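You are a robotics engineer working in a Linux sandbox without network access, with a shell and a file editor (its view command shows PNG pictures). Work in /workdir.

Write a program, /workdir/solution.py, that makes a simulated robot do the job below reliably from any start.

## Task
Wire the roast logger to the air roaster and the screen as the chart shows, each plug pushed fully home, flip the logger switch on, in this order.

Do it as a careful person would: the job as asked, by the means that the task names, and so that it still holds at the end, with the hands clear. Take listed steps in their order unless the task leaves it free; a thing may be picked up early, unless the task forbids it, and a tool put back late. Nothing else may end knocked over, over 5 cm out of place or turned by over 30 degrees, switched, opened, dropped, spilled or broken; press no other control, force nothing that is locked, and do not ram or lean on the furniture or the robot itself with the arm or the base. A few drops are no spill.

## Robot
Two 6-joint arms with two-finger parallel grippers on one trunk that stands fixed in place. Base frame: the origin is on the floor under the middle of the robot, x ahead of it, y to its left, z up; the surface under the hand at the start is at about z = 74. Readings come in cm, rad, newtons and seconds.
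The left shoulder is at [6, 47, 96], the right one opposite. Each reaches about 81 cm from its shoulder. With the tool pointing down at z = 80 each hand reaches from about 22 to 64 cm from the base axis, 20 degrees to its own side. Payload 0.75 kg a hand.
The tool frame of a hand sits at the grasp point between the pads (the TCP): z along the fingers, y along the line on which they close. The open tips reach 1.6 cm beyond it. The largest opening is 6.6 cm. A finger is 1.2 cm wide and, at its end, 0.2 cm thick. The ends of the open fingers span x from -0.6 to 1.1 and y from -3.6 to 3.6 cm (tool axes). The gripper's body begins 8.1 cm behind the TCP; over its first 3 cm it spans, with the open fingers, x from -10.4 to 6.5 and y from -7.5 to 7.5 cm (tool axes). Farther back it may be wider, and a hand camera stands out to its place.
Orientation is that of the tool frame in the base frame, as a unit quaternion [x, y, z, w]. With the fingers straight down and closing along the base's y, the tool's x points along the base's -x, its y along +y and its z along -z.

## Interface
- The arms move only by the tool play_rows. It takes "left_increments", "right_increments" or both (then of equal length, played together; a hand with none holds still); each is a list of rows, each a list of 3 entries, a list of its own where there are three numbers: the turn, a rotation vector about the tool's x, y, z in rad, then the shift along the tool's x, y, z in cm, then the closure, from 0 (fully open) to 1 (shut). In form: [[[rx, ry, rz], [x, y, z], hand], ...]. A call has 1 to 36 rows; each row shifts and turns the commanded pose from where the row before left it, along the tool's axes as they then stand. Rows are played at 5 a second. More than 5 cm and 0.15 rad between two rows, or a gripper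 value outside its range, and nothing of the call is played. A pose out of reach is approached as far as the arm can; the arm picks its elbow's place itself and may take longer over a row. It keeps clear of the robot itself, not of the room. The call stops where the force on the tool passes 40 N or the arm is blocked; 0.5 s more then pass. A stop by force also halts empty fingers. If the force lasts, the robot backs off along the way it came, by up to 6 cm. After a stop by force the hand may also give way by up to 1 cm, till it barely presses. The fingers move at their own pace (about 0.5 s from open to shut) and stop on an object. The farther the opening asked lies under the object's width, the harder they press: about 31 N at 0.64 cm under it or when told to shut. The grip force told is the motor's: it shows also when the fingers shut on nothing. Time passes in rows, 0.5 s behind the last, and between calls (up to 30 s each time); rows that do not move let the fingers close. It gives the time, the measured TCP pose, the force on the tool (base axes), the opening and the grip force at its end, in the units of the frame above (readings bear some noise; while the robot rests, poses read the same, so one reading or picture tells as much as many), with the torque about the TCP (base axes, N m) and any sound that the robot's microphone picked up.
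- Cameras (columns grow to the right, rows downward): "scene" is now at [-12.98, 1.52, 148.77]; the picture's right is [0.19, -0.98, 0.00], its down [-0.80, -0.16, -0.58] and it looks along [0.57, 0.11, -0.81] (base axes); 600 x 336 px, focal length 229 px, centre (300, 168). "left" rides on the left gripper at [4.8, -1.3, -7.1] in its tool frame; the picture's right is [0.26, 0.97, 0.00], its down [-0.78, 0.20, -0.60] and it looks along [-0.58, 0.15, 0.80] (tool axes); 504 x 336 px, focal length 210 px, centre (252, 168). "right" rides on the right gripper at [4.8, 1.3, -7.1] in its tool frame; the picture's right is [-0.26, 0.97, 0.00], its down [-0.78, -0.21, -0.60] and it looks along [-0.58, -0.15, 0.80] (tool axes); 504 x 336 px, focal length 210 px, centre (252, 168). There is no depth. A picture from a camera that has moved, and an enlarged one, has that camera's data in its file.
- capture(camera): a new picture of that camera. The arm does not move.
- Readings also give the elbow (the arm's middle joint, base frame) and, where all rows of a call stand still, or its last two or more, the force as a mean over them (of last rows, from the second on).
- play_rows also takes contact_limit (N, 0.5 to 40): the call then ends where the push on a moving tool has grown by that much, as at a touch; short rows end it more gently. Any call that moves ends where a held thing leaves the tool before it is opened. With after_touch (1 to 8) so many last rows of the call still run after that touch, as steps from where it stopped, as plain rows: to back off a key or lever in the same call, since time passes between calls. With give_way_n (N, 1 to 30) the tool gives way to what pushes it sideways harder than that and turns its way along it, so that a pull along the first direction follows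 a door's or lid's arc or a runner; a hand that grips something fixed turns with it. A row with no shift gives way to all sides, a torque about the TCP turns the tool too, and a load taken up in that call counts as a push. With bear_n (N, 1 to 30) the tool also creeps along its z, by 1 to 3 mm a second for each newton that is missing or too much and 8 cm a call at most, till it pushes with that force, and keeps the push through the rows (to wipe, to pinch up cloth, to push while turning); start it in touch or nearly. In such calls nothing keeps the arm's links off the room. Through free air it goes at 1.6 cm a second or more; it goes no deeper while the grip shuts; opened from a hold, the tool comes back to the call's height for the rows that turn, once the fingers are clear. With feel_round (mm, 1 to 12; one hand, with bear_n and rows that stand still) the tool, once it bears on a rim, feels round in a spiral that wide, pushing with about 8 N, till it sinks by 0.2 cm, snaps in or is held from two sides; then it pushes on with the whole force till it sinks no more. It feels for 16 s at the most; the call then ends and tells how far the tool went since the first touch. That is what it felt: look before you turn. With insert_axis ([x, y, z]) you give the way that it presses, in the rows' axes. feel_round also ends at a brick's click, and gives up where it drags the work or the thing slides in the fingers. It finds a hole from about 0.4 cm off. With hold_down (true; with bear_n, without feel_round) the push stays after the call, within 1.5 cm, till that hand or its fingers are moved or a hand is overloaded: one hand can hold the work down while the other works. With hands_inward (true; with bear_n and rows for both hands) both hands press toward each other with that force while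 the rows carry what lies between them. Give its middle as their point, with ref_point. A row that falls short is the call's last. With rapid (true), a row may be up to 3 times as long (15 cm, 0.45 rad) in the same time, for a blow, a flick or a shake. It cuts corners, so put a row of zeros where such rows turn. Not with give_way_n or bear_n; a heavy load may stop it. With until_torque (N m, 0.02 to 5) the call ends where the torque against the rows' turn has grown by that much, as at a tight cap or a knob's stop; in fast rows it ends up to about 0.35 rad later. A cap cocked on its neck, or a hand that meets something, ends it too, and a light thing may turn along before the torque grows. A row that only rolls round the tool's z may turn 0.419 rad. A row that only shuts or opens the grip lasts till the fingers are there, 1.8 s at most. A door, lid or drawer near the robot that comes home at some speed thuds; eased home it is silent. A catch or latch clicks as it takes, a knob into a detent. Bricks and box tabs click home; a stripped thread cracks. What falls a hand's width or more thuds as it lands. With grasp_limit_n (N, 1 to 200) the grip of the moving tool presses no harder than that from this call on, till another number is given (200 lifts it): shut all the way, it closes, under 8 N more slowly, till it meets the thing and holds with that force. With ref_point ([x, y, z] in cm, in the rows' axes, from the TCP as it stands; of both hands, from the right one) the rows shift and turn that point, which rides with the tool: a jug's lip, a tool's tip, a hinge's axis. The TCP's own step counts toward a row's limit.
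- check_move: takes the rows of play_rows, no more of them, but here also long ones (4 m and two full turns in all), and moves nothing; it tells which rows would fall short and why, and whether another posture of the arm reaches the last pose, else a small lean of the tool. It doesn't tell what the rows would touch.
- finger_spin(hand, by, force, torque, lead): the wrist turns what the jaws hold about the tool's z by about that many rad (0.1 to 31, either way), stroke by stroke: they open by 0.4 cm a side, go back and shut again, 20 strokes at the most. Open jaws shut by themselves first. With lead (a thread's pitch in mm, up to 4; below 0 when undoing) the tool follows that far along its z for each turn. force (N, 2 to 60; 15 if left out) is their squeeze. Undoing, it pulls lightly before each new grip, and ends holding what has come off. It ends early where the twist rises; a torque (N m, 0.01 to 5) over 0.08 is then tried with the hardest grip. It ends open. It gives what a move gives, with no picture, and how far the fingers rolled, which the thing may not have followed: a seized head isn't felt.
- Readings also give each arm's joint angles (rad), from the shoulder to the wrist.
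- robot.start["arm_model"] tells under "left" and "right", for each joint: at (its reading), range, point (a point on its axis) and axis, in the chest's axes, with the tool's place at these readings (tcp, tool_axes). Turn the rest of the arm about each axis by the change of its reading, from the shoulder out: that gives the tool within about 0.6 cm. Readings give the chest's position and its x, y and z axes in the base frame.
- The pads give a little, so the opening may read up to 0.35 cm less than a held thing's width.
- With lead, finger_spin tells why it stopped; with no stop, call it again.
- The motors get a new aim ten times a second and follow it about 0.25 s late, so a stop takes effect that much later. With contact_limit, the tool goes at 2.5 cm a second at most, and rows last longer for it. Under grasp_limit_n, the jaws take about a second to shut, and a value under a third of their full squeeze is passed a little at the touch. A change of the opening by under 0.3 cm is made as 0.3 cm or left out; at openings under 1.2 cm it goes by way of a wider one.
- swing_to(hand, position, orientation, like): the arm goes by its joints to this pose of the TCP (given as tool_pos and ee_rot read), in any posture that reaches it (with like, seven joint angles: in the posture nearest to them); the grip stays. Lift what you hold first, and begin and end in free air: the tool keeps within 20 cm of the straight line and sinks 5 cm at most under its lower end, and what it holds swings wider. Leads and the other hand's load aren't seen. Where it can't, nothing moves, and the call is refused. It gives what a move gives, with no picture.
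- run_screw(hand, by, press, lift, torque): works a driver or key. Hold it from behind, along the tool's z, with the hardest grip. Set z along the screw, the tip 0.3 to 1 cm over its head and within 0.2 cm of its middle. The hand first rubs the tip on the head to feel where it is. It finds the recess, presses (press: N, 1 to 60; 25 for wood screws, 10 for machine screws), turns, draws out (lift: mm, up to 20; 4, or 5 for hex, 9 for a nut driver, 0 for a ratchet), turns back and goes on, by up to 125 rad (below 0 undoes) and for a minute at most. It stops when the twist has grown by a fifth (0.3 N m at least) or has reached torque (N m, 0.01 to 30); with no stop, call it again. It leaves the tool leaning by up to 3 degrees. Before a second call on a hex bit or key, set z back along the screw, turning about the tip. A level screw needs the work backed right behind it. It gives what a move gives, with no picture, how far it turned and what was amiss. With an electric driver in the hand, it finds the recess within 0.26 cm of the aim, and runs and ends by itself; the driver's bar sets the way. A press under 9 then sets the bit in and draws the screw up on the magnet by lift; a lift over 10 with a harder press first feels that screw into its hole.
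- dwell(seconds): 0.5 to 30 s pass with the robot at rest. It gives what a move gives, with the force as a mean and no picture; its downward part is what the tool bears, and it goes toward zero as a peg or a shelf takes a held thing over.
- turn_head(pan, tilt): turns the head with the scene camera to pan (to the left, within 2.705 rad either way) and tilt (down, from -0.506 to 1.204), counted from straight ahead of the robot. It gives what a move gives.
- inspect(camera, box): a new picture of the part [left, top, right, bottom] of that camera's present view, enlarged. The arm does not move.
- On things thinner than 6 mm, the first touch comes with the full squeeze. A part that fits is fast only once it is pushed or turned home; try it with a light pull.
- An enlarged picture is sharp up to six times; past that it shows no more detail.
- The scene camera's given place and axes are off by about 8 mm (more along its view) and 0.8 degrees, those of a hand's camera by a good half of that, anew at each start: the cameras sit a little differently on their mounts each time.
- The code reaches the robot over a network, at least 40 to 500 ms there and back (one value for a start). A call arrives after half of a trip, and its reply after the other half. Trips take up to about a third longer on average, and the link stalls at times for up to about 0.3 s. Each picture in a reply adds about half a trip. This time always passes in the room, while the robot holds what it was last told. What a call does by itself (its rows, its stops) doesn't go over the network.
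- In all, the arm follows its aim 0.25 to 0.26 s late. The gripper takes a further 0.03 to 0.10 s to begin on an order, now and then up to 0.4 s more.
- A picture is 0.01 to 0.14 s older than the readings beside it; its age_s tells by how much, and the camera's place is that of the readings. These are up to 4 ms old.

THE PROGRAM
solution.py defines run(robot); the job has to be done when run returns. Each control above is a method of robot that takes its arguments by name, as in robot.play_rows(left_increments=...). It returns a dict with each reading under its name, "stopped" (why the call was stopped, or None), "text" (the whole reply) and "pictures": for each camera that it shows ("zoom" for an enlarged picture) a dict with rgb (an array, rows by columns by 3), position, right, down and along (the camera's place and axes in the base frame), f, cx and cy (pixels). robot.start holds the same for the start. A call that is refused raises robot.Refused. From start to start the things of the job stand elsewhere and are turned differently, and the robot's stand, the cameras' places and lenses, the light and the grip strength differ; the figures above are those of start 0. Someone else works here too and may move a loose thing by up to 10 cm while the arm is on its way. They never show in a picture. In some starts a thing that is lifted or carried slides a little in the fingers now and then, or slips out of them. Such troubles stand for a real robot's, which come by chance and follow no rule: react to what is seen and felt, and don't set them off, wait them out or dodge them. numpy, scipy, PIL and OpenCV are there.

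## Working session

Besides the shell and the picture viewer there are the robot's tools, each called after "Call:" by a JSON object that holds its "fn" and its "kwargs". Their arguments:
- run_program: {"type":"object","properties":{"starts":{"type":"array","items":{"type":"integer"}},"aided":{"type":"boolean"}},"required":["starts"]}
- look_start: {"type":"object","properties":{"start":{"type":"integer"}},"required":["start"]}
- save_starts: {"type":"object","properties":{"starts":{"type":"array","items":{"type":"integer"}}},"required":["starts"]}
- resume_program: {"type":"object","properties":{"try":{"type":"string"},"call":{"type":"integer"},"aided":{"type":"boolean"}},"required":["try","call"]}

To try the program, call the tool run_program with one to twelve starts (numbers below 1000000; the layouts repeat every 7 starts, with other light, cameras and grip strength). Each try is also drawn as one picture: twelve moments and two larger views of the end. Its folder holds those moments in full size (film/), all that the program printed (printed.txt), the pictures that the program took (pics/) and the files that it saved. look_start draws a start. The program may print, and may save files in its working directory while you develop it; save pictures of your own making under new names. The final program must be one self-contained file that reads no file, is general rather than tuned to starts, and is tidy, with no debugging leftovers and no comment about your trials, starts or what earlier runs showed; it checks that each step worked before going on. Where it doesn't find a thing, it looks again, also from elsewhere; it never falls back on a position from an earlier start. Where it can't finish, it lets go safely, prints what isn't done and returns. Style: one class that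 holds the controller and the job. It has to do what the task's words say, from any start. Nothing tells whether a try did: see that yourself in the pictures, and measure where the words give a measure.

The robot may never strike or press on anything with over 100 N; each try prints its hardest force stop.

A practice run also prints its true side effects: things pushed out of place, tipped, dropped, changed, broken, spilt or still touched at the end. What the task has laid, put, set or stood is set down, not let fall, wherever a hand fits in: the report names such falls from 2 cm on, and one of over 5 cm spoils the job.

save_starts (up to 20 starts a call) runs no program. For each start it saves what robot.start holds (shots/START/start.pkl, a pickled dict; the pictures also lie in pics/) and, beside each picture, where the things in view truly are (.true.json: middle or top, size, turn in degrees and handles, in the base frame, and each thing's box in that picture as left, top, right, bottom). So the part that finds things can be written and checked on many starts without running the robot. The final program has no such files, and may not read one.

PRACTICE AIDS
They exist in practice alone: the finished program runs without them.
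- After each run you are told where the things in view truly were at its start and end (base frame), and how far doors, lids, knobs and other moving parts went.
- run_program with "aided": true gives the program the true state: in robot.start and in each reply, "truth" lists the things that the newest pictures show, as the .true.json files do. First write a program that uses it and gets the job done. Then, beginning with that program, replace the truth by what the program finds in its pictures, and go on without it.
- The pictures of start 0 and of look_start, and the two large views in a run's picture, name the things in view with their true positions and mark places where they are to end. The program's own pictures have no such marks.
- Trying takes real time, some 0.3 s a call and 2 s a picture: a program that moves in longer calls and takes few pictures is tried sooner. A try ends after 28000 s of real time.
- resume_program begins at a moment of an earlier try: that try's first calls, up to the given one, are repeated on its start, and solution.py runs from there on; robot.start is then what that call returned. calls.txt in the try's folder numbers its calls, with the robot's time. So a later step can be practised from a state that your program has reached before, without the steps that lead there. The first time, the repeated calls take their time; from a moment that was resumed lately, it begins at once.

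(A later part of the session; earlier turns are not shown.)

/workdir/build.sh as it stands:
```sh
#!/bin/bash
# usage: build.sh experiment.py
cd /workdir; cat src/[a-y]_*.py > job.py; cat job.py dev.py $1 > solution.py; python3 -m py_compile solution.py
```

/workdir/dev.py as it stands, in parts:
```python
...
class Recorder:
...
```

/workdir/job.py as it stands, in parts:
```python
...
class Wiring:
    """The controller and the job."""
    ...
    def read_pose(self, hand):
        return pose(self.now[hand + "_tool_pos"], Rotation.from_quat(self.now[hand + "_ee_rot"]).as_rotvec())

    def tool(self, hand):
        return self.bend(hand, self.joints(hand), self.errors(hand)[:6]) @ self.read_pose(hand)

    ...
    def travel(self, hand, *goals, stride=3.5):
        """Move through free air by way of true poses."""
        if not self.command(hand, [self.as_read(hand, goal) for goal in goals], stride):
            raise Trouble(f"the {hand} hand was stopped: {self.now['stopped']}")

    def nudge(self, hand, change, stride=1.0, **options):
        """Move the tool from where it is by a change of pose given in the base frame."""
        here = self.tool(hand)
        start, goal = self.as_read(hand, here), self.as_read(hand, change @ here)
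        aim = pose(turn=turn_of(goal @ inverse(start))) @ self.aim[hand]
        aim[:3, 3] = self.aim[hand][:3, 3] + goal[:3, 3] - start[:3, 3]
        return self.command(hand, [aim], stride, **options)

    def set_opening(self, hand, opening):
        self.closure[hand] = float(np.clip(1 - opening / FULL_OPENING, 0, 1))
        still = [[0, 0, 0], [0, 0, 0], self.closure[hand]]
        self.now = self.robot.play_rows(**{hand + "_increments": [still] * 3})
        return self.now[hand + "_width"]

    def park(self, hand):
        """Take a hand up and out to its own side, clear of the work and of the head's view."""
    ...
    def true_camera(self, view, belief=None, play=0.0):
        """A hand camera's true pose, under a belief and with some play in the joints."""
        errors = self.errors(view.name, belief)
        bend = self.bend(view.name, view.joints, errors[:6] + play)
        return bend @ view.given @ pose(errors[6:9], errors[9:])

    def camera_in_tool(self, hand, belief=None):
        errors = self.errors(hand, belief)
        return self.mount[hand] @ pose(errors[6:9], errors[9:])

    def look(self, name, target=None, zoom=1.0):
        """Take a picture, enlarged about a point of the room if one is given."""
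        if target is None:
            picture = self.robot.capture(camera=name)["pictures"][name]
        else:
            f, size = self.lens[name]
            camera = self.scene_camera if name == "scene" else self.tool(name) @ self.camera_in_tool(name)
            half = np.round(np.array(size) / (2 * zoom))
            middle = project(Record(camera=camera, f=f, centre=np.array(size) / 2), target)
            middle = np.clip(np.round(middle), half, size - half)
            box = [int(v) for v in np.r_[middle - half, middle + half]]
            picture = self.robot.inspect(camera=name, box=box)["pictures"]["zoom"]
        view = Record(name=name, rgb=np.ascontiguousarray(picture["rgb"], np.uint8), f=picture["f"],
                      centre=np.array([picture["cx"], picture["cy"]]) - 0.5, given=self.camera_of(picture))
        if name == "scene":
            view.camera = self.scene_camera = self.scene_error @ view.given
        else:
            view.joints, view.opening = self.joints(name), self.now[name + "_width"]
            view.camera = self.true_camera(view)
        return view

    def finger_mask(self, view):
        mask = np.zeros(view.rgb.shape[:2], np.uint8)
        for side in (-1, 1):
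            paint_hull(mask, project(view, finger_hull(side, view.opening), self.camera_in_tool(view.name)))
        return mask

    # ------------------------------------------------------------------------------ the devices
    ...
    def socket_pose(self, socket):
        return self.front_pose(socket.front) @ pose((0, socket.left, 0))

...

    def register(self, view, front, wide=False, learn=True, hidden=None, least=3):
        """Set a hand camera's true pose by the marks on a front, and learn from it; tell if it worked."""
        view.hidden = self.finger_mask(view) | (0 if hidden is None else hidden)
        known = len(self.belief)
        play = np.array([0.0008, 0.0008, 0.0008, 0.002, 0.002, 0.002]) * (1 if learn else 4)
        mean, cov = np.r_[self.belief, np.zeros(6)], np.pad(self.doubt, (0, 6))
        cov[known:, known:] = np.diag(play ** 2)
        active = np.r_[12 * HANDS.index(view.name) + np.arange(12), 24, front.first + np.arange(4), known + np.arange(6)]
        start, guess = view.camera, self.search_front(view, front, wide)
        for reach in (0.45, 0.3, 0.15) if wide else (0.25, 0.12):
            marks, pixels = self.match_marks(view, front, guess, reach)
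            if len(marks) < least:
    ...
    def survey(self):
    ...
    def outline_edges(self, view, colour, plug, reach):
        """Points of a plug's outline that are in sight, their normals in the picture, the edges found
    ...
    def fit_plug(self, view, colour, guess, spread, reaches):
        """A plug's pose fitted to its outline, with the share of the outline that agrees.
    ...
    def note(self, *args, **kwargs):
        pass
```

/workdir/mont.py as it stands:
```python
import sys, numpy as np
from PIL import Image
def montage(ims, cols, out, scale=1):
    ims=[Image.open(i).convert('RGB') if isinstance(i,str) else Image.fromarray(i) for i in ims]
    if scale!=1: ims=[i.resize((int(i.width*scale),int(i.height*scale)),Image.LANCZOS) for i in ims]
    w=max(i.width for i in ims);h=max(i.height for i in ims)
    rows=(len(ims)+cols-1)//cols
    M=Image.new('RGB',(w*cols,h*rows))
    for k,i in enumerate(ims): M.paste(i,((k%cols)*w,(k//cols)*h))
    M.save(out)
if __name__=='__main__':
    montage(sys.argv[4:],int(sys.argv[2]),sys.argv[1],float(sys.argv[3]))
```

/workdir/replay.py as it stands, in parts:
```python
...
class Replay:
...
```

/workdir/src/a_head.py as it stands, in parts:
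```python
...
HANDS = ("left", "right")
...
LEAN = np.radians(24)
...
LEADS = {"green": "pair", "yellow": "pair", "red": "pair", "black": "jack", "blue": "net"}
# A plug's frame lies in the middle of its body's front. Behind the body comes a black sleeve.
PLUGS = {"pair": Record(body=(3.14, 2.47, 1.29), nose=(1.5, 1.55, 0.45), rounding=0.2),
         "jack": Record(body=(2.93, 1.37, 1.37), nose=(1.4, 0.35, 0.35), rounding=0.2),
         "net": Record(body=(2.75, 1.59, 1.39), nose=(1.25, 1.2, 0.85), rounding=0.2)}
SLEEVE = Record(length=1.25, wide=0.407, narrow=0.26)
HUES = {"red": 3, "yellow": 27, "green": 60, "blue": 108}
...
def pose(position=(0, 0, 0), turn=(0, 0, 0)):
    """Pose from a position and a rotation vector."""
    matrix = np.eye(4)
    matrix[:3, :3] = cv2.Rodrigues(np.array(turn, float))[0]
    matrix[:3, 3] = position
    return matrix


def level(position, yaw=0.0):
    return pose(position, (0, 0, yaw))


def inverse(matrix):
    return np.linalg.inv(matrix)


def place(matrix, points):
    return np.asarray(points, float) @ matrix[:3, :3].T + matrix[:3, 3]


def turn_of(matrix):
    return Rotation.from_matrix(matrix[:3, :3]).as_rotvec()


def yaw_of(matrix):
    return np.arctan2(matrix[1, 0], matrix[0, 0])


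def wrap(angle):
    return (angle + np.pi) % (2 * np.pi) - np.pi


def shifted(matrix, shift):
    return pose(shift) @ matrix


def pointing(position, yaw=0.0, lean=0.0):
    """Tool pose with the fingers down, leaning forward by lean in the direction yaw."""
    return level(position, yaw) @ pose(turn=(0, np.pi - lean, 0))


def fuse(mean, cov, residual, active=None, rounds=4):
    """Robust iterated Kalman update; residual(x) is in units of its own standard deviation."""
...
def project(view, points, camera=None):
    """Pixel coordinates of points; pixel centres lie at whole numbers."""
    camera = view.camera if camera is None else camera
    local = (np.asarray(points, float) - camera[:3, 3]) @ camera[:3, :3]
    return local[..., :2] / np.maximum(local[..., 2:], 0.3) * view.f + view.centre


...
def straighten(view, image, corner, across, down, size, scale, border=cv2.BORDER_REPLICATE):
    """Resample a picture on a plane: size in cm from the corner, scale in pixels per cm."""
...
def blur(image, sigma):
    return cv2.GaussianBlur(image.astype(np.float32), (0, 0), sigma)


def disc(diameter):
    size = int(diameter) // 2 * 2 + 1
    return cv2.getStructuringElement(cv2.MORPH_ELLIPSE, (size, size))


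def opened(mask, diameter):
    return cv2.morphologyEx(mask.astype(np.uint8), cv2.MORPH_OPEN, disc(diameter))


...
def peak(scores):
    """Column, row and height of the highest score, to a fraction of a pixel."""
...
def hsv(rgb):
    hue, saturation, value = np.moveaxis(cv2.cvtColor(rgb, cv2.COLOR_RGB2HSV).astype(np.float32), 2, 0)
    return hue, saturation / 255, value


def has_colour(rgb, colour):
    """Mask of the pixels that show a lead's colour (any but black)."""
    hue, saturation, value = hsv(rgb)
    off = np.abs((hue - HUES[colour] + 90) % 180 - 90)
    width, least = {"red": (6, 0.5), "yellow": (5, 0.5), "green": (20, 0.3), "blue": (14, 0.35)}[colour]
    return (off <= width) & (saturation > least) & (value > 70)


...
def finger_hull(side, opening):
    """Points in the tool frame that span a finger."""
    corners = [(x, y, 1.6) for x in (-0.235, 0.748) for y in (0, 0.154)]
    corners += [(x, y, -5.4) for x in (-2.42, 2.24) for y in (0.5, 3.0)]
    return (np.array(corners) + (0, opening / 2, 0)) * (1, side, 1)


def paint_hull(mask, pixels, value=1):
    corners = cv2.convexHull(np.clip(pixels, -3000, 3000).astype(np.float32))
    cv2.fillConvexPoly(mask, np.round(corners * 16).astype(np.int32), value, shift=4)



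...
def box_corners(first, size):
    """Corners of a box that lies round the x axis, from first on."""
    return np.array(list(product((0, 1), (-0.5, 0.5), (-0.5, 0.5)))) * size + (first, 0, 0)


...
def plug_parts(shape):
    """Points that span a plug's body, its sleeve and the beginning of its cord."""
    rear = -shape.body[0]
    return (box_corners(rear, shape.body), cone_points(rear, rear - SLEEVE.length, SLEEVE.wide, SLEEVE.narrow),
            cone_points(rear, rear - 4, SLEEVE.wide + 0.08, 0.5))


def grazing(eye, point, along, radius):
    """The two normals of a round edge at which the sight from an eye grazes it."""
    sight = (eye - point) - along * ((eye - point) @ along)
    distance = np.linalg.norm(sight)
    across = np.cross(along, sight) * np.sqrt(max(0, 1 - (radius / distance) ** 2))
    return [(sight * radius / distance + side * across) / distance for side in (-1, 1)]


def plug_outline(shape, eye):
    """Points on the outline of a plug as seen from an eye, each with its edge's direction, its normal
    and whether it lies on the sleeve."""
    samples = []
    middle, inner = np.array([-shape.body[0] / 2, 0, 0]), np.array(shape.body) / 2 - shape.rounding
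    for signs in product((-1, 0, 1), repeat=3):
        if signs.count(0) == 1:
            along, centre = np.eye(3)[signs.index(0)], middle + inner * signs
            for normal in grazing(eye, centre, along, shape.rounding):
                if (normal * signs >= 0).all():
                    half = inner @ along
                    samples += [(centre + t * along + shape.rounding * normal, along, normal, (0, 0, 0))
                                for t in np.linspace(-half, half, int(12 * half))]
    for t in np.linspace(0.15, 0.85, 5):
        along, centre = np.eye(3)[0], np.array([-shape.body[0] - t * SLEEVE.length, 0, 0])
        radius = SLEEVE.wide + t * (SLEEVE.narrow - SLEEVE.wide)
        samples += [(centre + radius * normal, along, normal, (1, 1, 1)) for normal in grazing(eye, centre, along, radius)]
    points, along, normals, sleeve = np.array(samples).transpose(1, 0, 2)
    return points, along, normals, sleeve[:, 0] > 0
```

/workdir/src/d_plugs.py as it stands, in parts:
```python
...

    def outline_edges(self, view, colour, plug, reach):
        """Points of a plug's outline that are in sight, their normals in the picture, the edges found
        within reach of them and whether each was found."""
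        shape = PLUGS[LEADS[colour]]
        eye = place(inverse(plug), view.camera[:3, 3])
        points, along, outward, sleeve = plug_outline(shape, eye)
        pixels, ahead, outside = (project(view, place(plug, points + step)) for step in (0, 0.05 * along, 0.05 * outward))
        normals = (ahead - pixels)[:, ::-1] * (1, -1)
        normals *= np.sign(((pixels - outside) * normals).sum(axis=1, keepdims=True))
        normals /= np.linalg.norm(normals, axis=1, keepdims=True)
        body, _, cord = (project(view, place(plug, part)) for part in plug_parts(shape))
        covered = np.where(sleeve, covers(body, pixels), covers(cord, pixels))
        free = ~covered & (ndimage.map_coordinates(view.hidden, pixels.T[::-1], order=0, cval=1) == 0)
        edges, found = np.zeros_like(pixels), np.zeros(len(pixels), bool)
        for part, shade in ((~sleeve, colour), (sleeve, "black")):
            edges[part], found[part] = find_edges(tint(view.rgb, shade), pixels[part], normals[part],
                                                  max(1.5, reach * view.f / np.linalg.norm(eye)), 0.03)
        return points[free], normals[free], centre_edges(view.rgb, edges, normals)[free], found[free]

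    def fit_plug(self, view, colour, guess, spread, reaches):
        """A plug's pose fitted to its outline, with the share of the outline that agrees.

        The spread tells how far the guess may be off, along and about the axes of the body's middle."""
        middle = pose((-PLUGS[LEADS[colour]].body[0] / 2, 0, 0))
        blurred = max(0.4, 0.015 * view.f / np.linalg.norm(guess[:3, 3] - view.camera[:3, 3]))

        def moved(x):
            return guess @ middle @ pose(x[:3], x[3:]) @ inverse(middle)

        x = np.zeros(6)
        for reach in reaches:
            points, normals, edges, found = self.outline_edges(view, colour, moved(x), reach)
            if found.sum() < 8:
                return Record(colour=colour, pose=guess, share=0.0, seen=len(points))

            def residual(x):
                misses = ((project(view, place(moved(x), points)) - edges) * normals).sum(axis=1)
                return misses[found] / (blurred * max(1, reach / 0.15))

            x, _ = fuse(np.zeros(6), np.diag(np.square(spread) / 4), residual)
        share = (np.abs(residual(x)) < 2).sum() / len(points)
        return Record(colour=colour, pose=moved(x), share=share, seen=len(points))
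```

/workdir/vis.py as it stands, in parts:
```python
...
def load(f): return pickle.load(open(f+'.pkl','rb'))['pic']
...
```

View /workdir/v/a.png

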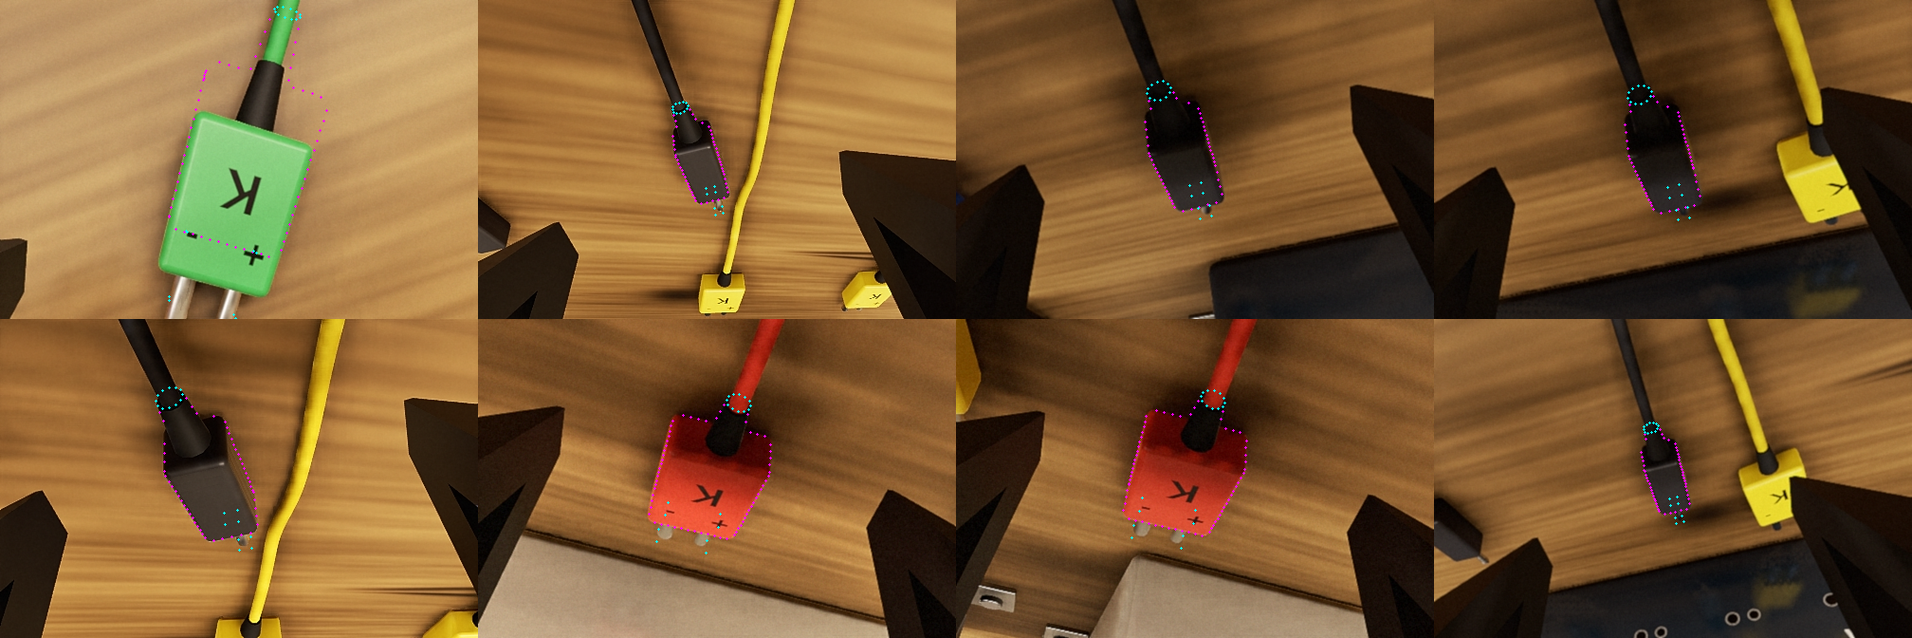

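```bash
cd /workdir && sed -i 's/body=(3.14, 2.47, 1.29)/body=(3.13, 2.46, 1.28)/; s/body=(2.93, 1.37, 1.37)/body=(2.92, 1.36, 1.36)/; s/body=(2.75, 1.59, 1.39)/body=(2.74, 1.58, 1.38)/' src/a_head.py && python3 - <<'E'
s=open('src/a_head.py').read()
s=s.replace('''    """Mask of the pixels that show a lead's colour (any but black)."""
    hue, saturation, value = hsv(rgb)
''','''    """Mask of the pixels that show a lead's colour."""
    hue, saturation, value = hsv(rgb)
    if colour == "black":
        wood = np.percentile(value, 70)
        return (value < 0.33 * wood) | ((value < 0.7 * wood) & (saturation < 0.4))
''')
open('src/a_head.py','w').write(s)
s=open('src/b_arm.py').read()
s=s.replace('''        if name == "scene":
            view.camera = self.scene_camera = self.scene_error @ view.given
''','''        view.hidden = np.zeros(view.rgb.shape[:2], np.uint8)
        if name == "scene":
            view.camera = self.scene_camera = self.scene_error @ view.given
''')
s=s.replace('''            view.camera = self.true_camera(view)
        return view

    def finger_mask(self, view):
        mask = np.zeros(view.rgb.shape[:2], np.uint8)
        for side in (-1, 1):
            paint_hull(mask, project(view, finger_hull(side, view.opening), self.camera_in_tool(view.name)))
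        return mask
''','''            view.camera = self.true_camera(view)
            for side in (-1, 1):
                paint_hull(view.hidden, project(view, finger_hull(side, view.opening), self.camera_in_tool(name)))
        return view
''')
open('src/b_arm.py','w').write(s)
s=open('src/c_survey.py').read()
s=s.replace('''        view.hidden = self.finger_mask(view) | (0 if hidden is None else hidden)
''','').replace("learn=True, hidden=None, least=3","learn=True, least=3")
open('src/c_survey.py','w').write(s)
E
cat >> src/d_plugs.py <<'E'
    def match_plug(self, view, colour, masks, spot):
        """The best pose near a spot for a plug that lies flat, by masks of its colour and of black."""
        shape, scale, half, reach = PLUGS[LEADS[colour]], 8, 4.5, 1.25
        corner = spot - (half + reach, half + reach, 0)
        own, black = (straighten(view, mask, corner, (1, 0, 0), (0, 1, 0), [2 * (half + reach)] * 2, scale,
                                 cv2.BORDER_CONSTANT) for mask in masks)
        eye, best = view.camera[:3, 3] - spot, (-1.0, None)
        for yaw in np.radians(np.arange(0, 360, 10)):
            plug = level((0, 0, 0), yaw) @ pose((shape.body[0] / 2, 0, 0))
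            body, sleeve, cord = areas = np.zeros((3, int(2 * half * scale), int(2 * half * scale)), np.uint8)
            for area, part in zip(areas, plug_parts(shape)):
                rays = place(plug, part) - eye
                paint_hull(area, ((eye - rays * eye[2] / rays[:, 2:])[:, :2] + half) * scale - 0.5)
            body = cv2.erode(body, disc(3))
            ring = cv2.dilate(body, disc(scale + 2)) > (cv2.dilate(body, disc(3)) | cord)
            sleeve, body = sleeve > body, body > sleeve
            u, v, score = peak(np.pad(
                cv2.matchTemplate(own, np.float32(body / body.sum() - ring / ring.sum()), cv2.TM_CCORR)
                + cv2.matchTemplate(black, np.float32(0.3 * sleeve / (sleeve.sum() + 1)), cv2.TM_CCORR), 1, "edge"))
            if score > best[0]:
                best = score, shifted(plug, spot + ((u - 1) / scale - reach, (v - 1) / scale - reach, 0))
        return best

    def find_plugs(self, view, colour, middle, size):
        """The plugs of a colour that lie on the table within a rectangle."""
        shape, scale = PLUGS[LEADS[colour]], 8
        masks = [np.float32(has_colour(view.rgb, shade) > view.hidden) for shade in (colour, "black")]
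        corner = np.r_[np.asarray(middle[:2]) - np.array(size) / 2, self.table + shape.body[2] / 2]
        plan = straighten(view, masks[0], corner, (1, 0, 0), (0, 1, 0), size, scale, cv2.BORDER_CONSTANT)
        plan[:, max(0, int((self.row_of_fronts - 0.7 - corner[0]) * scale)):] = 0
        bulk, plugs = blur(opened(blur(plan, 0.15 * scale) > 0.5, 0.9 * scale), 0.6 * scale), []
        for _ in range(8):
            row, column = np.unravel_index(bulk.argmax(), bulk.shape)
            if bulk[row, column] < 0.5:
                break
            cv2.circle(bulk, (int(column), int(row)), 2 * scale, 0, -1)
            score, guess = self.match_plug(view, colour, masks, corner + (column / scale, row / scale, 0))
            if score > 0.65 and all(np.linalg.norm(guess[:3, 3] - other.pose[:3, 3]) > 1.2 for other in plugs):
                plug = self.fit_plug(view, colour, guess, (0.4, 0.4, 0.2, 0.03, 0.03, 0.2), (0.35, 0.2, 0.1))
                plug.score = score + plug.share
                plugs.append(plug)
        return sorted((plug for plug in plugs if plug.score > 1.3), key=lambda plug: -plug.score)

    @property
    def row_of_fronts(self):
        return min(self.belief[front.first] for front in self.fronts)

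E
./build.sh x_plugs.py; cat > t1.py <<'E'
import pickle, numpy as np, cv2, replay, job, time
from job import *
from mont import montage
ims=[]
for d in ('runs/011_start16','runs/011_start0'):
    w=Wiring(replay.Replay(d)); w.survey(); vs,b=pickle.load(open(d+'/views.pkl','rb'))
    truth=[t for t in w.robot.start['truth'] if t['name'].endswith('plug')]
    def err(p):
        c=place(p.pose,(-1.45,0,0)); t=min((t for t in truth if t['name'].startswith(p.colour)),key=lambda t:np.linalg.norm(t['centre']-c))
        return '%s(%.2f %.2f|%.1f %.1f %.0f)'%(p.colour[:3],p.score-p.share,p.share,*(c-t['centre'])[:2],np.degrees(wrap(yaw_of(p.pose)-np.radians(t['yaw']+90))))
    for i,(a,t,v) in enumerate(vs):
        v=Record(**v); v.hidden=np.zeros(v.rgb.shape[:2],np.uint8)
        if a=='tile':
            if i not in (0,2,4): continue
            t0=time.time(); ps=[p for col in LEADS for p in w.find_plugs(v,col,(40,38-19*i),(30,44))]
            print(i,round(time.time()-t0,1),' '.join(map(err,ps)))
            im=v.rgb.copy()
            for p in ps:
                q=np.round(project(v,place(p.pose,[(-1.5,0,0),(2,0,0)]))).astype(int); cv2.arrowedLine(im,tuple(q[0]),tuple(q[1]),(255,0,255),1)
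            ims.append(im)
        else:
            for side in (-1, 1): paint_hull(v.hidden, project(v, finger_hull(side, v.opening), w.camera_in_tool(v.name)))
            ps=w.find_plugs(v,t['name'].split()[0],t['centre'],(14,14))
            print(' '.join(map(err,ps)) or 'NONE %d'%i,end='; ')
    print()
montage(ims,3,'v/a.png',1)
E
time python3 t1.py
```

```text
0 0.4 gre(1.16 0.93|0.4 -0.2 1) gre(1.15 0.66|0.6 -0.2 2) red(1.11 0.93|0.4 -0.2 1) red(1.11 0.85|0.3 -0.2 2)
2 0.4 yel(1.17 0.97|0.1 -0.2 -1) yel(1.14 0.91|0.2 -0.2 0) red(1.11 0.84|0.3 -0.2 1) bla(1.11 0.98|0.1 -0.2 -1) bla(1.05 1.00|0.1 -0.2 -0)
4 0.2 blu(1.08 0.98|-0.1 -0.2 -1) blu(1.09 0.87|-0.0 -0.2 -3)
gre(1.12 1.00|0.5 -0.3 -0); gre(1.00 0.92|0.7 -0.1 -0); gre(1.15 1.00|0.6 -0.3 -1); gre(1.02 1.00|0.5 -0.1 -0); gre(1.15 0.97|0.6 -0.1 -0); gre(1.10 0.99|0.3 -0.3 -0); gre(1.00 0.91|0.4 -0.3 -0); yel(1.10 0.93|0.1 -0.4 -1); yel(0.99 0.95|0.1 -0.3 -1); yel(1.16 0.99|0.2 -0.4 -1); yel(1.04 0.97|0.1 -0.2 -1); red(1.12 1.00|0.3 -0.3 -0); red(1.05 0.88|0.5 -0.2 -0); red(1.15 1.00|0.4 -0.4 -0); red(1.13 1.00|0.4 -0.1 -0); red(1.15 1.00|0.2 -0.4 0); red(1.10 0.83|0.3 -0.3 -0); yel(1.10 1.00|-0.1 -0.3 -1); yel(0.97 0.97|0.0 -0.3 -1); yel(1.16 1.00|0.2 -0.3 -1); bla(1.10 0.88|0.1 -0.2 -1); bla(1.06 0.84|0.2 -0.3 -1) bla(0.89 0.48|7.9 3.0 -89); bla(1.14 1.00|0.1 -0.2 -0); bla(1.16 1.00|-0.0 -0.1 -0); bla(1.15 0.96|0.1 -0.2 -1); bla(1.12 0.68|0.2 -0.3 -1) bla(1.06 0.65|-0.5 -0.2 178); blu(1.05 1.00|-0.2 -0.1 -0); blu(0.97 0.98|-0.1 -0.1 -0); blu(1.11 1.00|-0.0 -0.2 -0); blu(1.04 1.00|-0.1 -0.1 -0); blu(1.08 1.00|-0.2 -0.2 -0); blu(0.97 1.00|-0.2 -0.1 -0); 
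0 0.5 gre(1.16 0.91|0.7 -0.8 -1) gre(1.16 0.84|0.6 -0.8 -1) red(1.14 0.93|0.6 -0.8 -1) red(1.13 0.90|0.5 -0.8 -1)
2 0.4 yel(1.05 1.00|0.4 -0.7 -1) yel(1.05 0.99|0.3 -0.7 -0) red(1.12 0.90|0.5 -0.8 -0) bla(1.14 1.00|0.2 -0.6 -0) bla(1.12 0.98|0.2 -0.6 -0)
4 0.2 blu(1.08 0.96|-0.0 -0.7 -2) blu(1.07 0.96|-0.0 -0.5 -1)
gre(1.05 0.95|0.9 -0.6 -1); gre(1.00 0.97|0.9 -0.6 -1); gre(1.12 1.00|0.8 -0.6 -2); gre(1.11 1.00|0.9 -0.6 -1); gre(1.12 1.00|1.0 -0.6 -1); gre(1.04 0.93|0.7 -0.6 -1); yel(1.09 0.98|0.3 -0.7 -1); yel(0.93 0.95|0.3 -0.7 -1); yel(1.20 1.00|0.4 -0.8 -1); yel(1.03 1.00|0.4 -0.6 -1); red(1.14 1.00|0.6 -0.6 -0); red(1.09 0.98|0.6 -0.6 -1); red(1.17 1.00|0.6 -0.7 -1); red(1.14 1.00|0.7 -0.6 -0); red(1.13 1.00|0.5 -0.7 -1); red(1.08 1.00|0.6 -0.7 -1); yel(1.07 1.00|0.2 -0.7 -0); yel(0.82 1.00|0.2 -0.7 -0); yel(1.11 1.00|0.2 -0.8 -0); bla(1.09 0.56|0.4 -0.6 -2); bla(1.04 0.37|0.6 -0.6 -2); bla(1.17 0.98|0.1 -0.7 -1) bla(1.01 0.53|-0.3 -1.0 179); bla(1.20 0.96|0.2 -0.6 -1); bla(1.10 0.56|0.6 -0.6 -2); bla(1.06 0.94|0.1 -0.7 -0); blu(1.04 1.00|0.0 -0.7 -1); blu(0.92 1.00|-0.0 -0.6 -1); blu(1.13 1.00|-0.1 -0.8 -1); blu(0.99 1.00|0.0 -0.7 -0); blu(1.03 1.00|0.1 -0.6 -1); blu(0.93 1.00|0.0 -0.6 -1); 
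real	0m15.320s
user	0m15.060s
sys	0m0.402s
```

View /workdir/v/a.png

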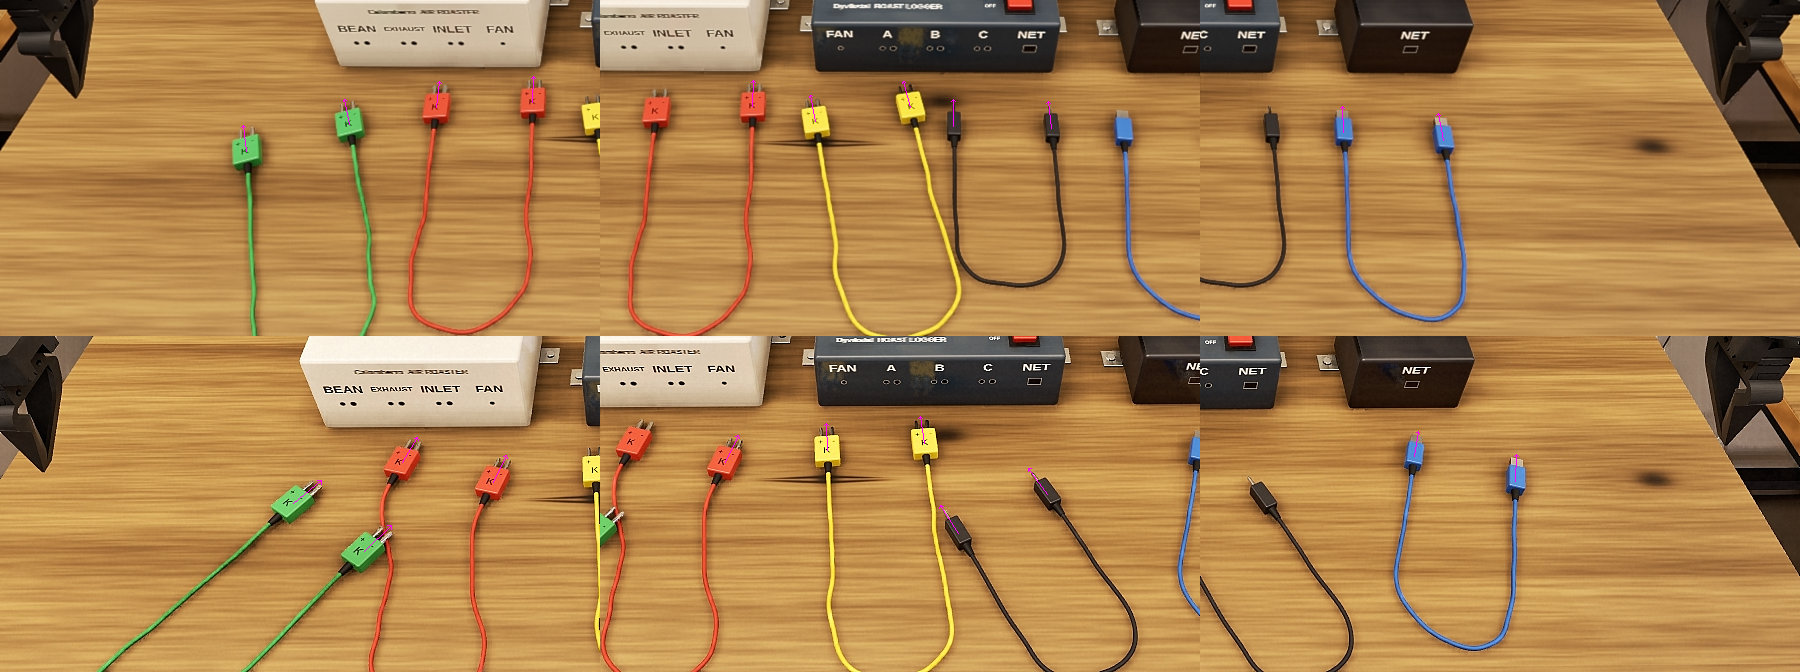

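```bash
cd /workdir && cat > t2.py <<'E'
import pickle, numpy as np, cv2, replay, job, time
from job import *
from mont import montage
ims=[]
for d in ('runs/011_start16','runs/011_start0'):
    w=Wiring(replay.Replay(d)); w.survey(); vs,b=pickle.load(open(d+'/views.pkl','rb'))
    for i,(a,t,v) in enumerate(vs):
        v=Record(**v); v.hidden=np.zeros(v.rgb.shape[:2],np.uint8)
        if a=='tile' or not t['name'].startswith('black'): continue
        for side in (-1, 1): paint_hull(v.hidden, project(v, finger_hull(side, v.opening), w.camera_in_tool(v.name)))
        ps=w.find_plugs(v,'black',t['centre'],(14,14))
        p=ps[0]; im=np.clip((v.rgb/255.)**0.6*280,0,255).astype(np.uint8)
        im=cv2.resize(im,None,fx=2,fy=2,interpolation=cv2.INTER_CUBIC)
        pts,n,e,f=w.outline_edges(v,'black',p.pose,.1)
        for q in project(v,place(p.pose,pts)): cv2.circle(im,tuple(np.round(q*2+.5).astype(int)),1,(255,0,255),-1)
        for q in e[f]: cv2.circle(im,tuple(np.round(q*2+.5).astype(int)),1,(0,255,0),-1)
        c=np.round(project(v,place(p.pose,(-1.8,0,0)))*2).astype(int); im=im[c[1]-170:c[1]+170,c[0]-150:c[0]+150].copy()
        cv2.putText(im,'%.2f %d'%(p.share,len(ps)),(3,20),0,.6,(255,255,255),1); ims.append(im)
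montage(ims,6,'v/a.png',1)
E
python3 t2.py
```

```text
(no output)
```

View /workdir/v/a.png

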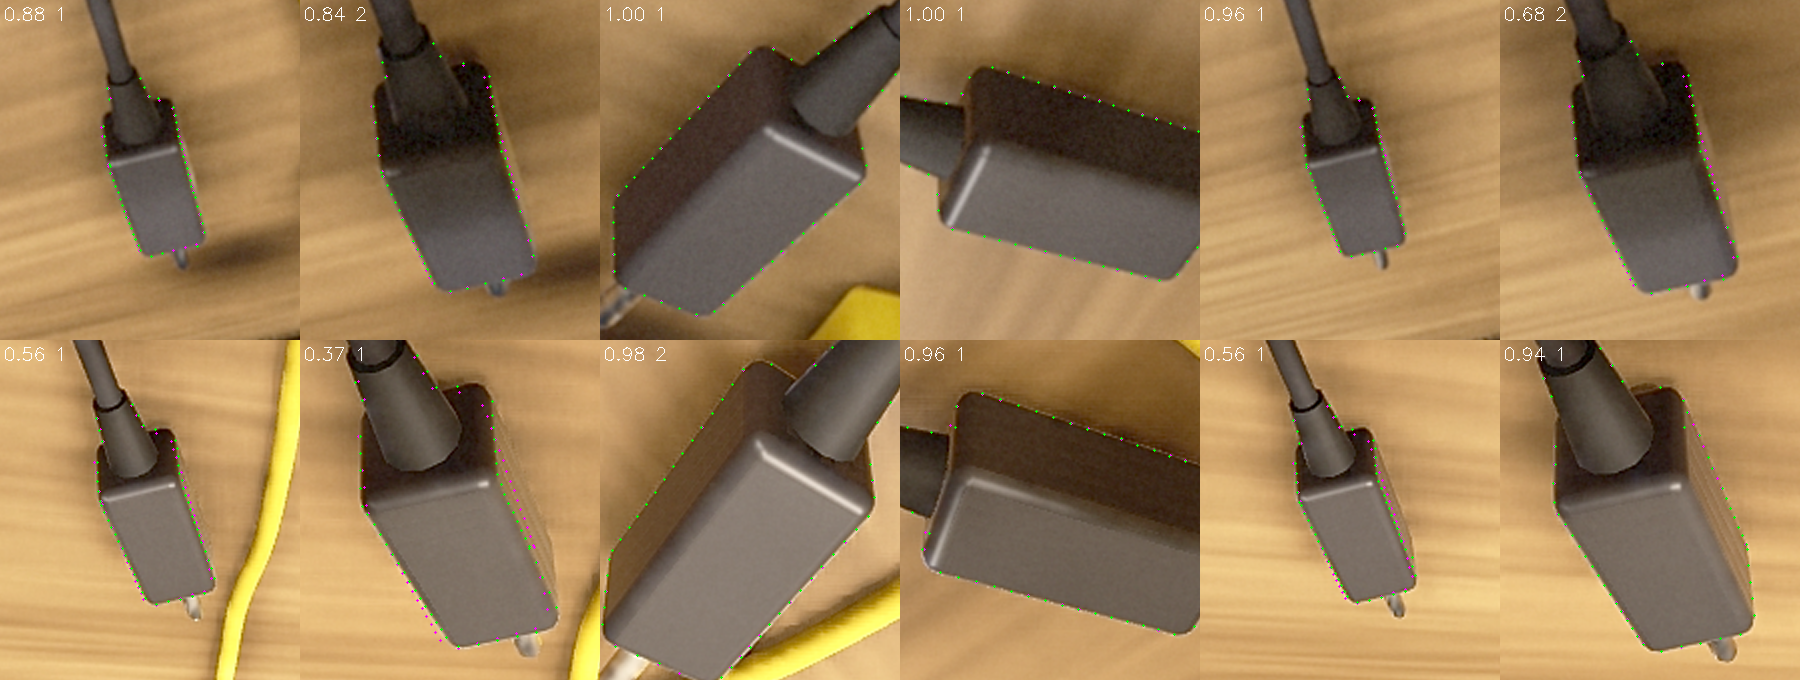

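```bash
cd /workdir && python3 - <<'E'
s=open('src/a_head.py').read()
a=s.index('def grazing('); b=s.index('def plug_outline(')
s=s[:a]+'''def grazing(eye, point, along, radius, gloss):
    """The two normals at which a round edge ends in the sight of an eye; a glossy one ends earlier,
    where it begins to mirror what lies behind it."""
    sight = (eye - point) - along * ((eye - point) @ along)
    distance = np.linalg.norm(sight)
    facing = min(1.0, (radius + gloss * np.linalg.norm(eye - point)) / distance)
    return [(facing * sight + side * np.sqrt(1 - facing ** 2) * np.cross(along, sight)) / distance for side in (-1, 1)]


'''+s[b:]
s=s.replace("grazing(eye, centre, along, shape.rounding)","grazing(eye, centre, along, ROUNDING, shape.gloss)").replace("grazing(eye, centre, along, radius)]","grazing(eye, centre, along, radius, 0)]")
s=s.replace("shape.rounding","ROUNDING")
s=s.replace("0.45), rounding=0.2","0.45), gloss=0.05").replace("0.35), rounding=0.2","0.35), gloss=0.28").replace("0.85), rounding=0.2","0.85), gloss=0.05")
s=s.replace("SLEEVE = ","ROUNDING = 0.2\nSLEEVE = ")
open('src/a_head.py','w').write(s)
s=open('src/d_plugs.py').read()
s=s.replace('''            if score > 0.65 and all(np.linalg.norm(guess[:3, 3] - other.pose[:3, 3]) > 1.2 for other in plugs):
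''','''            if score > 0.65:
''')
s=s.replace('''        return sorted((plug for plug in plugs if plug.score > 1.3), key=lambda plug: -plug.score)
''','''        return distinct([plug for plug in plugs if plug.score > 1.4])
''')
open('src/d_plugs.py','w').write(s)
s=open('src/a_head.py').read()
s+='''

def middle_of(plug):
    return place(plug.pose, (-PLUGS[LEADS[plug.colour]].body[0] / 2, 0, 0))


def distinct(plugs):
    """The best of each group of sightings of one plug, in the order of their scores."""
    kept = []
    for plug in sorted(plugs, key=lambda plug: -plug.score):
        if all(np.linalg.norm(middle_of(plug) - middle_of(other)) > 1.3 for other in kept):
            kept.append(plug)
    return kept
'''
open('src/a_head.py','w').write(s)
E
./build.sh x_plugs.py; python3 t1.py | tr ';' '\n' | grep -o 'bla([^)]*)' | tr '\n' ' '
```

```text
bla(1.11 1.00|0.0 -0.2 -1) bla(1.05 0.75|0.0 -0.1 0) bla(1.10 0.96|-0.2 -0.2 -0) bla(1.06 0.96|-0.2 -0.2 -0) bla(0.89 0.53|7.9 3.1 -89) bla(1.14 0.98|0.0 -0.3 -0) bla(1.16 0.98|-0.0 -0.0 -0) bla(1.15 0.96|-0.2 -0.2 -0) bla(1.12 0.98|-0.3 -0.1 -0) bla(1.12 0.98|0.2 -0.6 -0) bla(1.14 0.61|0.2 -0.6 0) bla(1.09 1.00|-0.0 -0.6 -1) bla(1.06 1.00|0.0 -0.7 -1) bla(1.17 0.94|0.1 -0.8 -1) bla(1.20 1.00|0.1 -0.5 -0) bla(1.10 0.96|0.0 -0.7 -1) bla(1.06 0.96|0.0 -0.7 -1) 
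```

```bash
cd /workdir && python3 - <<'E'
s=open('src/a_head.py').read()
s=s.replace("gloss=0.05","gloss=[0.05]").replace("gloss=0.28","gloss=[0.28, 0.05]")
s=s.replace("def plug_outline(shape, eye):","def plug_outline(shape, eye, gloss):").replace("ROUNDING, shape.gloss)","ROUNDING, gloss)")
open('src/a_head.py','w').write(s)
s=open('src/d_plugs.py').read()
s=s.replace("def outline_edges(self, view, colour, plug, reach):","def outline_edges(self, view, colour, plug, reach, gloss):").replace("plug_outline(shape, eye)","plug_outline(shape, eye, gloss)")
a=s.index("        x = np.zeros(6)\n        for reach in reaches:"); b=s.index("    def match_plug")
s=s[:a]+'''        def fit(gloss):
            x = np.zeros(6)
            for reach in reaches:
                points, normals, edges, found = self.outline_edges(view, colour, moved(x), reach, gloss)
                if found.sum() < 6:
                    return Record(colour=colour, pose=guess, share=0.0)

                def residual(x):
                    misses = ((project(view, place(moved(x), points)) - edges) * normals).sum(axis=1)
                    return misses[found] / (blurred * max(1, reach / 0.15))

                x, _ = fuse(np.zeros(6), np.diag(np.square(spread) / 4), residual)
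            return Record(colour=colour, pose=moved(x), share=(np.abs(residual(x)) < 2).sum() / len(points))

        return max(map(fit, PLUGS[LEADS[colour]].gloss), key=lambda plug: plug.share)

'''+s[b:]
s+='''    def survey_plugs(self, colours):
        """The loose plugs of these colours, as the head camera shows them."""
        for hand in HANDS:
            self.park(hand)
        plugs = []
        for y in (34, 0, -34):
            view = self.look("scene", (self.row_of_fronts - 15, y, self.table), 3.5)
            for colour in colours:
                plugs += self.find_plugs(view, colour, (self.row_of_fronts - 16, y), (32, 42))
        return distinct(plugs)

'''
open('src/d_plugs.py','w').write(s)
E
cat > x_ins.py <<'E'
class X(Dev):
    def grip(s, colour):
        sh = PLUGS[LEADS[colour]]
        return pointing((-sh.body[0] / 2 - 0.1, 0, 1.77 + 0.12 - sh.body[2] / 2), 0, LEAN)
    def state(s, tag, hand):
        s.note(tag, tool=s.tool(hand)[:3, 3], lag=s.aim[hand][:3, 3] - s.read_pose(hand)[:3, 3], F=np.array(s.now[hand + '_force']), T=np.array(s.now[hand + '_torque']),
               w=s.now[hand + '_width'], stop=str(s.now['stopped']))
    def pick(s, hand, plug):
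        sh = PLUGS[LEADS[plug.colour]]; G = s.grip(plug.colour)
        s.closure[hand] = 1 - (sh.body[1] + 1.0) / 6.6
        flat = lambda p: level(np.r_[p.pose[:2, 3], s.table + sh.body[2] / 2], yaw_of(p.pose))
        g = flat(plug) @ G
        s.travel(hand, g @ pose((0, 0, -13)), g @ pose((0, 0, -7)))
        for back in (3, 1.0):
            v = s.look(hand, middle_of(plug), 2 if back == 3 else 3); s.pics.append(v)
            if back == 3: plug = min(s.find_plugs(v, plug.colour, middle_of(plug), (14, 14)), key=lambda p: np.linalg.norm(middle_of(p) - middle_of(plug)))
            else: plug = s.fit_plug(v, plug.colour, plug.pose, (0.4, 0.4, 0.2, 0.03, 0.03, 0.2), (0.3, 0.15, 0.08))
            s.note('plug', p=plug.pose[:3, 3], yaw=yaw_of(plug.pose), share=plug.share)
            g = level(plug.pose[:3, 3], yaw_of(plug.pose)) @ G
            s.nudge(hand, g @ pose((0, 0, -back)) @ inverse(s.tool(hand))); s.state('down', hand)
        s.nudge(hand, g @ inverse(s.tool(hand))); s.state('down', hand)
        s.note('miss', d=(inverse(g) @ s.tool(hand))[:3, 3], r=turn_of(inverse(g) @ s.tool(hand)))
        s.pics.append(s.look(hand, middle_of(plug), 3))
        s.set_opening(hand, 0); s.state('shut', hand)
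        s.held = inverse(s.tool(hand)) @ plug.pose; s.colour = plug.colour
        s.pics.append(s.look(hand, middle_of(plug), 3))
        s.travel(hand, shifted(s.tool(hand), (-2, 0, 7))); s.state('lift', hand)
        s.measure(hand)
    def measure(s, hand, v=None):
        v = v or s.look(hand, place(s.tool(hand) @ s.held, (-1.5, 0, 0)), 3)
        T = v.camera @ inverse(s.camera_in_tool(hand))
        p = s.fit_plug(v, s.colour, T @ s.held, (0.3, 0.15, 0.2, 0.04, 0.15, 0.06), (0.2, 0.1, 0.06))
        d = s.grip(s.colour) @ inverse(T) @ p.pose
        s.note('held', d=d[:3, 3], r=turn_of(d), share=p.share); v.plug = p; s.pics.append(v)
        if p.share > 0.6: s.held = inverse(T) @ p.pose
    def insert(s, hand, so):
        sh = PLUGS[so.kind]; S = s.socket_pose(so)
        at = lambda gap, up=0: S @ pose((-sh.nose[0] - gap, 0, up))
        s.travel(hand, at(7, 3.5) @ inverse(s.held), at(6, 0.5) @ inverse(s.held), at(4) @ inverse(s.held))
        for gap in (2.5, 1.5, 0.8, 0.3, None):
            v = s.look(hand, place(S, (0, 0, 0)), 2)
            for part in plug_parts(sh) + (box_corners(0, sh.nose),): paint_hull(v.hidden, project(v, place(s.tool(hand) @ s.held, part)))
            c0 = v.camera; ok = s.register(v, so.front, learn=False, least=1); s.pics.append(v)
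            fix = v.camera @ inverse(c0)
            s.measure(hand)
            P = fix @ c0 @ inverse(s.camera_in_tool(hand)) @ s.held
            s.note('rel', ok=ok, tip=place(inverse(S) @ P, (sh.nose[0], 0, 0)), r=turn_of(inverse(S) @ P), fix=place(fix, S[:3, 3]) - S[:3, 3])
            if gap is None: break
            s.nudge(hand, at(gap) @ inverse(P), 0.5); s.state('step', hand)
        s.nudge(hand, at(-0.1) @ inverse(P), 0.2); s.state('push', hand)
        for k in range(9):
            s.nudge(hand, pose(0.3 * S[:3, 0]), 0.2); s.state('push', hand)
            s.note('gap', tip=place(inverse(S) @ fix @ s.tool(hand) @ s.held, (0, 0, 0)), text=s.now['text'][s.now['text'].find('head pan') + 30:][:200].replace('\n', '|'))
            if k % 3 == 2: s.pics.append(s.look(hand, place(S, (-1, 0, 0)), 3))
            if s.now['stopped']: break
        s.set_opening(hand, sh.body[1] + 0.9); s.state('open', hand)
        s.nudge(hand, pose((-1.5, 0, 6))); s.pics.append(s.look(hand, place(S, (-1, 0, 0)), 3))
        s.note('truth', t=str([t for t in s.now['truth'] if t['name'].startswith(s.colour + ' plug')]))
def run(robot):
    w = X(Recorder(robot)); w.pics = []
    try:
        w.survey()
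        for hand, colour, pickleft, k in (('left', 'red', 1, 0), ('right', 'blue', 1, 0), ('left', 'black', 1, 1)):
            plugs = sorted(w.survey_plugs([colour]), key=lambda p: -p.pose[1, 3])
            so = sorted([x for x in w.sockets if x.colour == colour], key=lambda x: -w.socket_pose(x)[1, 3])[k]
            if colour == 'black': hand = 'right'; so = None
            w.pick(hand, plugs[0])
            if so: w.insert(hand, so)
    except Exception: print(traceback.format_exc()[-700:])
    pickle.dump(([vars(v) for v in w.pics], w.belief), open('views.pkl', 'wb'))
E
./build.sh x_ins.py
```

```text
(no output)
```

Call:
{"fn": "run_program", "kwargs": {"starts": [16], "aided": true}}

```text
start 16: the program ran to its end; ended at 249 s after 149 calls; force stops 2, the hardest at 40 N; side effects: log black lead a is still touched; picture: runs/012_start16/film.png
truly, at the start (base frame, cm): green lead middle [30.2, 33.6, 74.3]; green plug middle [42.4, 43.5, 74.6], turned -70.0 degrees; green plug middle [45.9, 34.1, 74.6], turned -70.0 degrees; yellow lead middle [33.3, 1.0, 74.3]; yellow plug middle [46.9, 8.9, 74.6], turned -78.0 degrees; yellow plug middle [48.9, -0.9, 74.6], turned -78.0 degrees; red lead middle [33.7, 19.4, 74.3]; red plug middle [48.1, 25.5, 74.6], turned -86.0 degrees; red plug middle [48.9, 15.6, 74.6], turned -86.0 degrees; black lead middle [35.2, -10.2, 74.3]; black plug middle [46.4, -5.4, 74.7], turned -91.0 degrees; black plug middle [46.2, -15.4, 74.7], turned -91.0 degrees; blue lead middle [33.3, -26.5, 74.3]; blue plug middle [45.7, -22.7, 74.7], turned -95.0 degrees; blue plug middle [44.8, -32.6, 74.7], turned -95.0 degrees; logger switch middle [58.0, -12.3, 82.6], turned to 8.0 degrees (shut 8.0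, open -8.0)
truly, at the end (base frame, cm): green lead middle [30.2, 33.6, 74.3]; green plug middle [42.4, 43.5, 74.6], turned -70.0 degrees; green plug middle [45.9, 34.1, 74.6], turned -70.0 degrees; yellow lead middle [33.3, 1.0, 74.3]; yellow plug middle [46.9, 8.9, 74.6], turned -78.0 degrees; yellow plug middle [48.9, -0.9, 74.6], turned -78.0 degrees; red lead middle [35.8, 19.6, 75.0]; red plug middle [52.0, 24.0, 78.2], turned -89.0 degrees; red plug middle [48.9, 15.6, 74.6], turned -86.0 degrees; black lead middle [34.4, -10.3, 76.1]; black plug middle [44.3, -5.6, 80.8], turned -91.0 degrees; black plug middle [46.2, -15.4, 74.7], turned -91.0 degrees; blue lead middle [37.6, -19.9, 75.1]; blue plug middle [52.1, -13.4, 78.1], turned -92.0 degrees; blue plug middle [44.9, -32.5, 74.7], turned -114.0 degrees; wiring chart middle [78.7, -10.7, 91.3], turned -91.0 degrees
truly, parts that move: logger switch turns from 8 (shut) to -8 (open) degrees: 8 at the start, 8 to 8 on the way, 8 at the end
```

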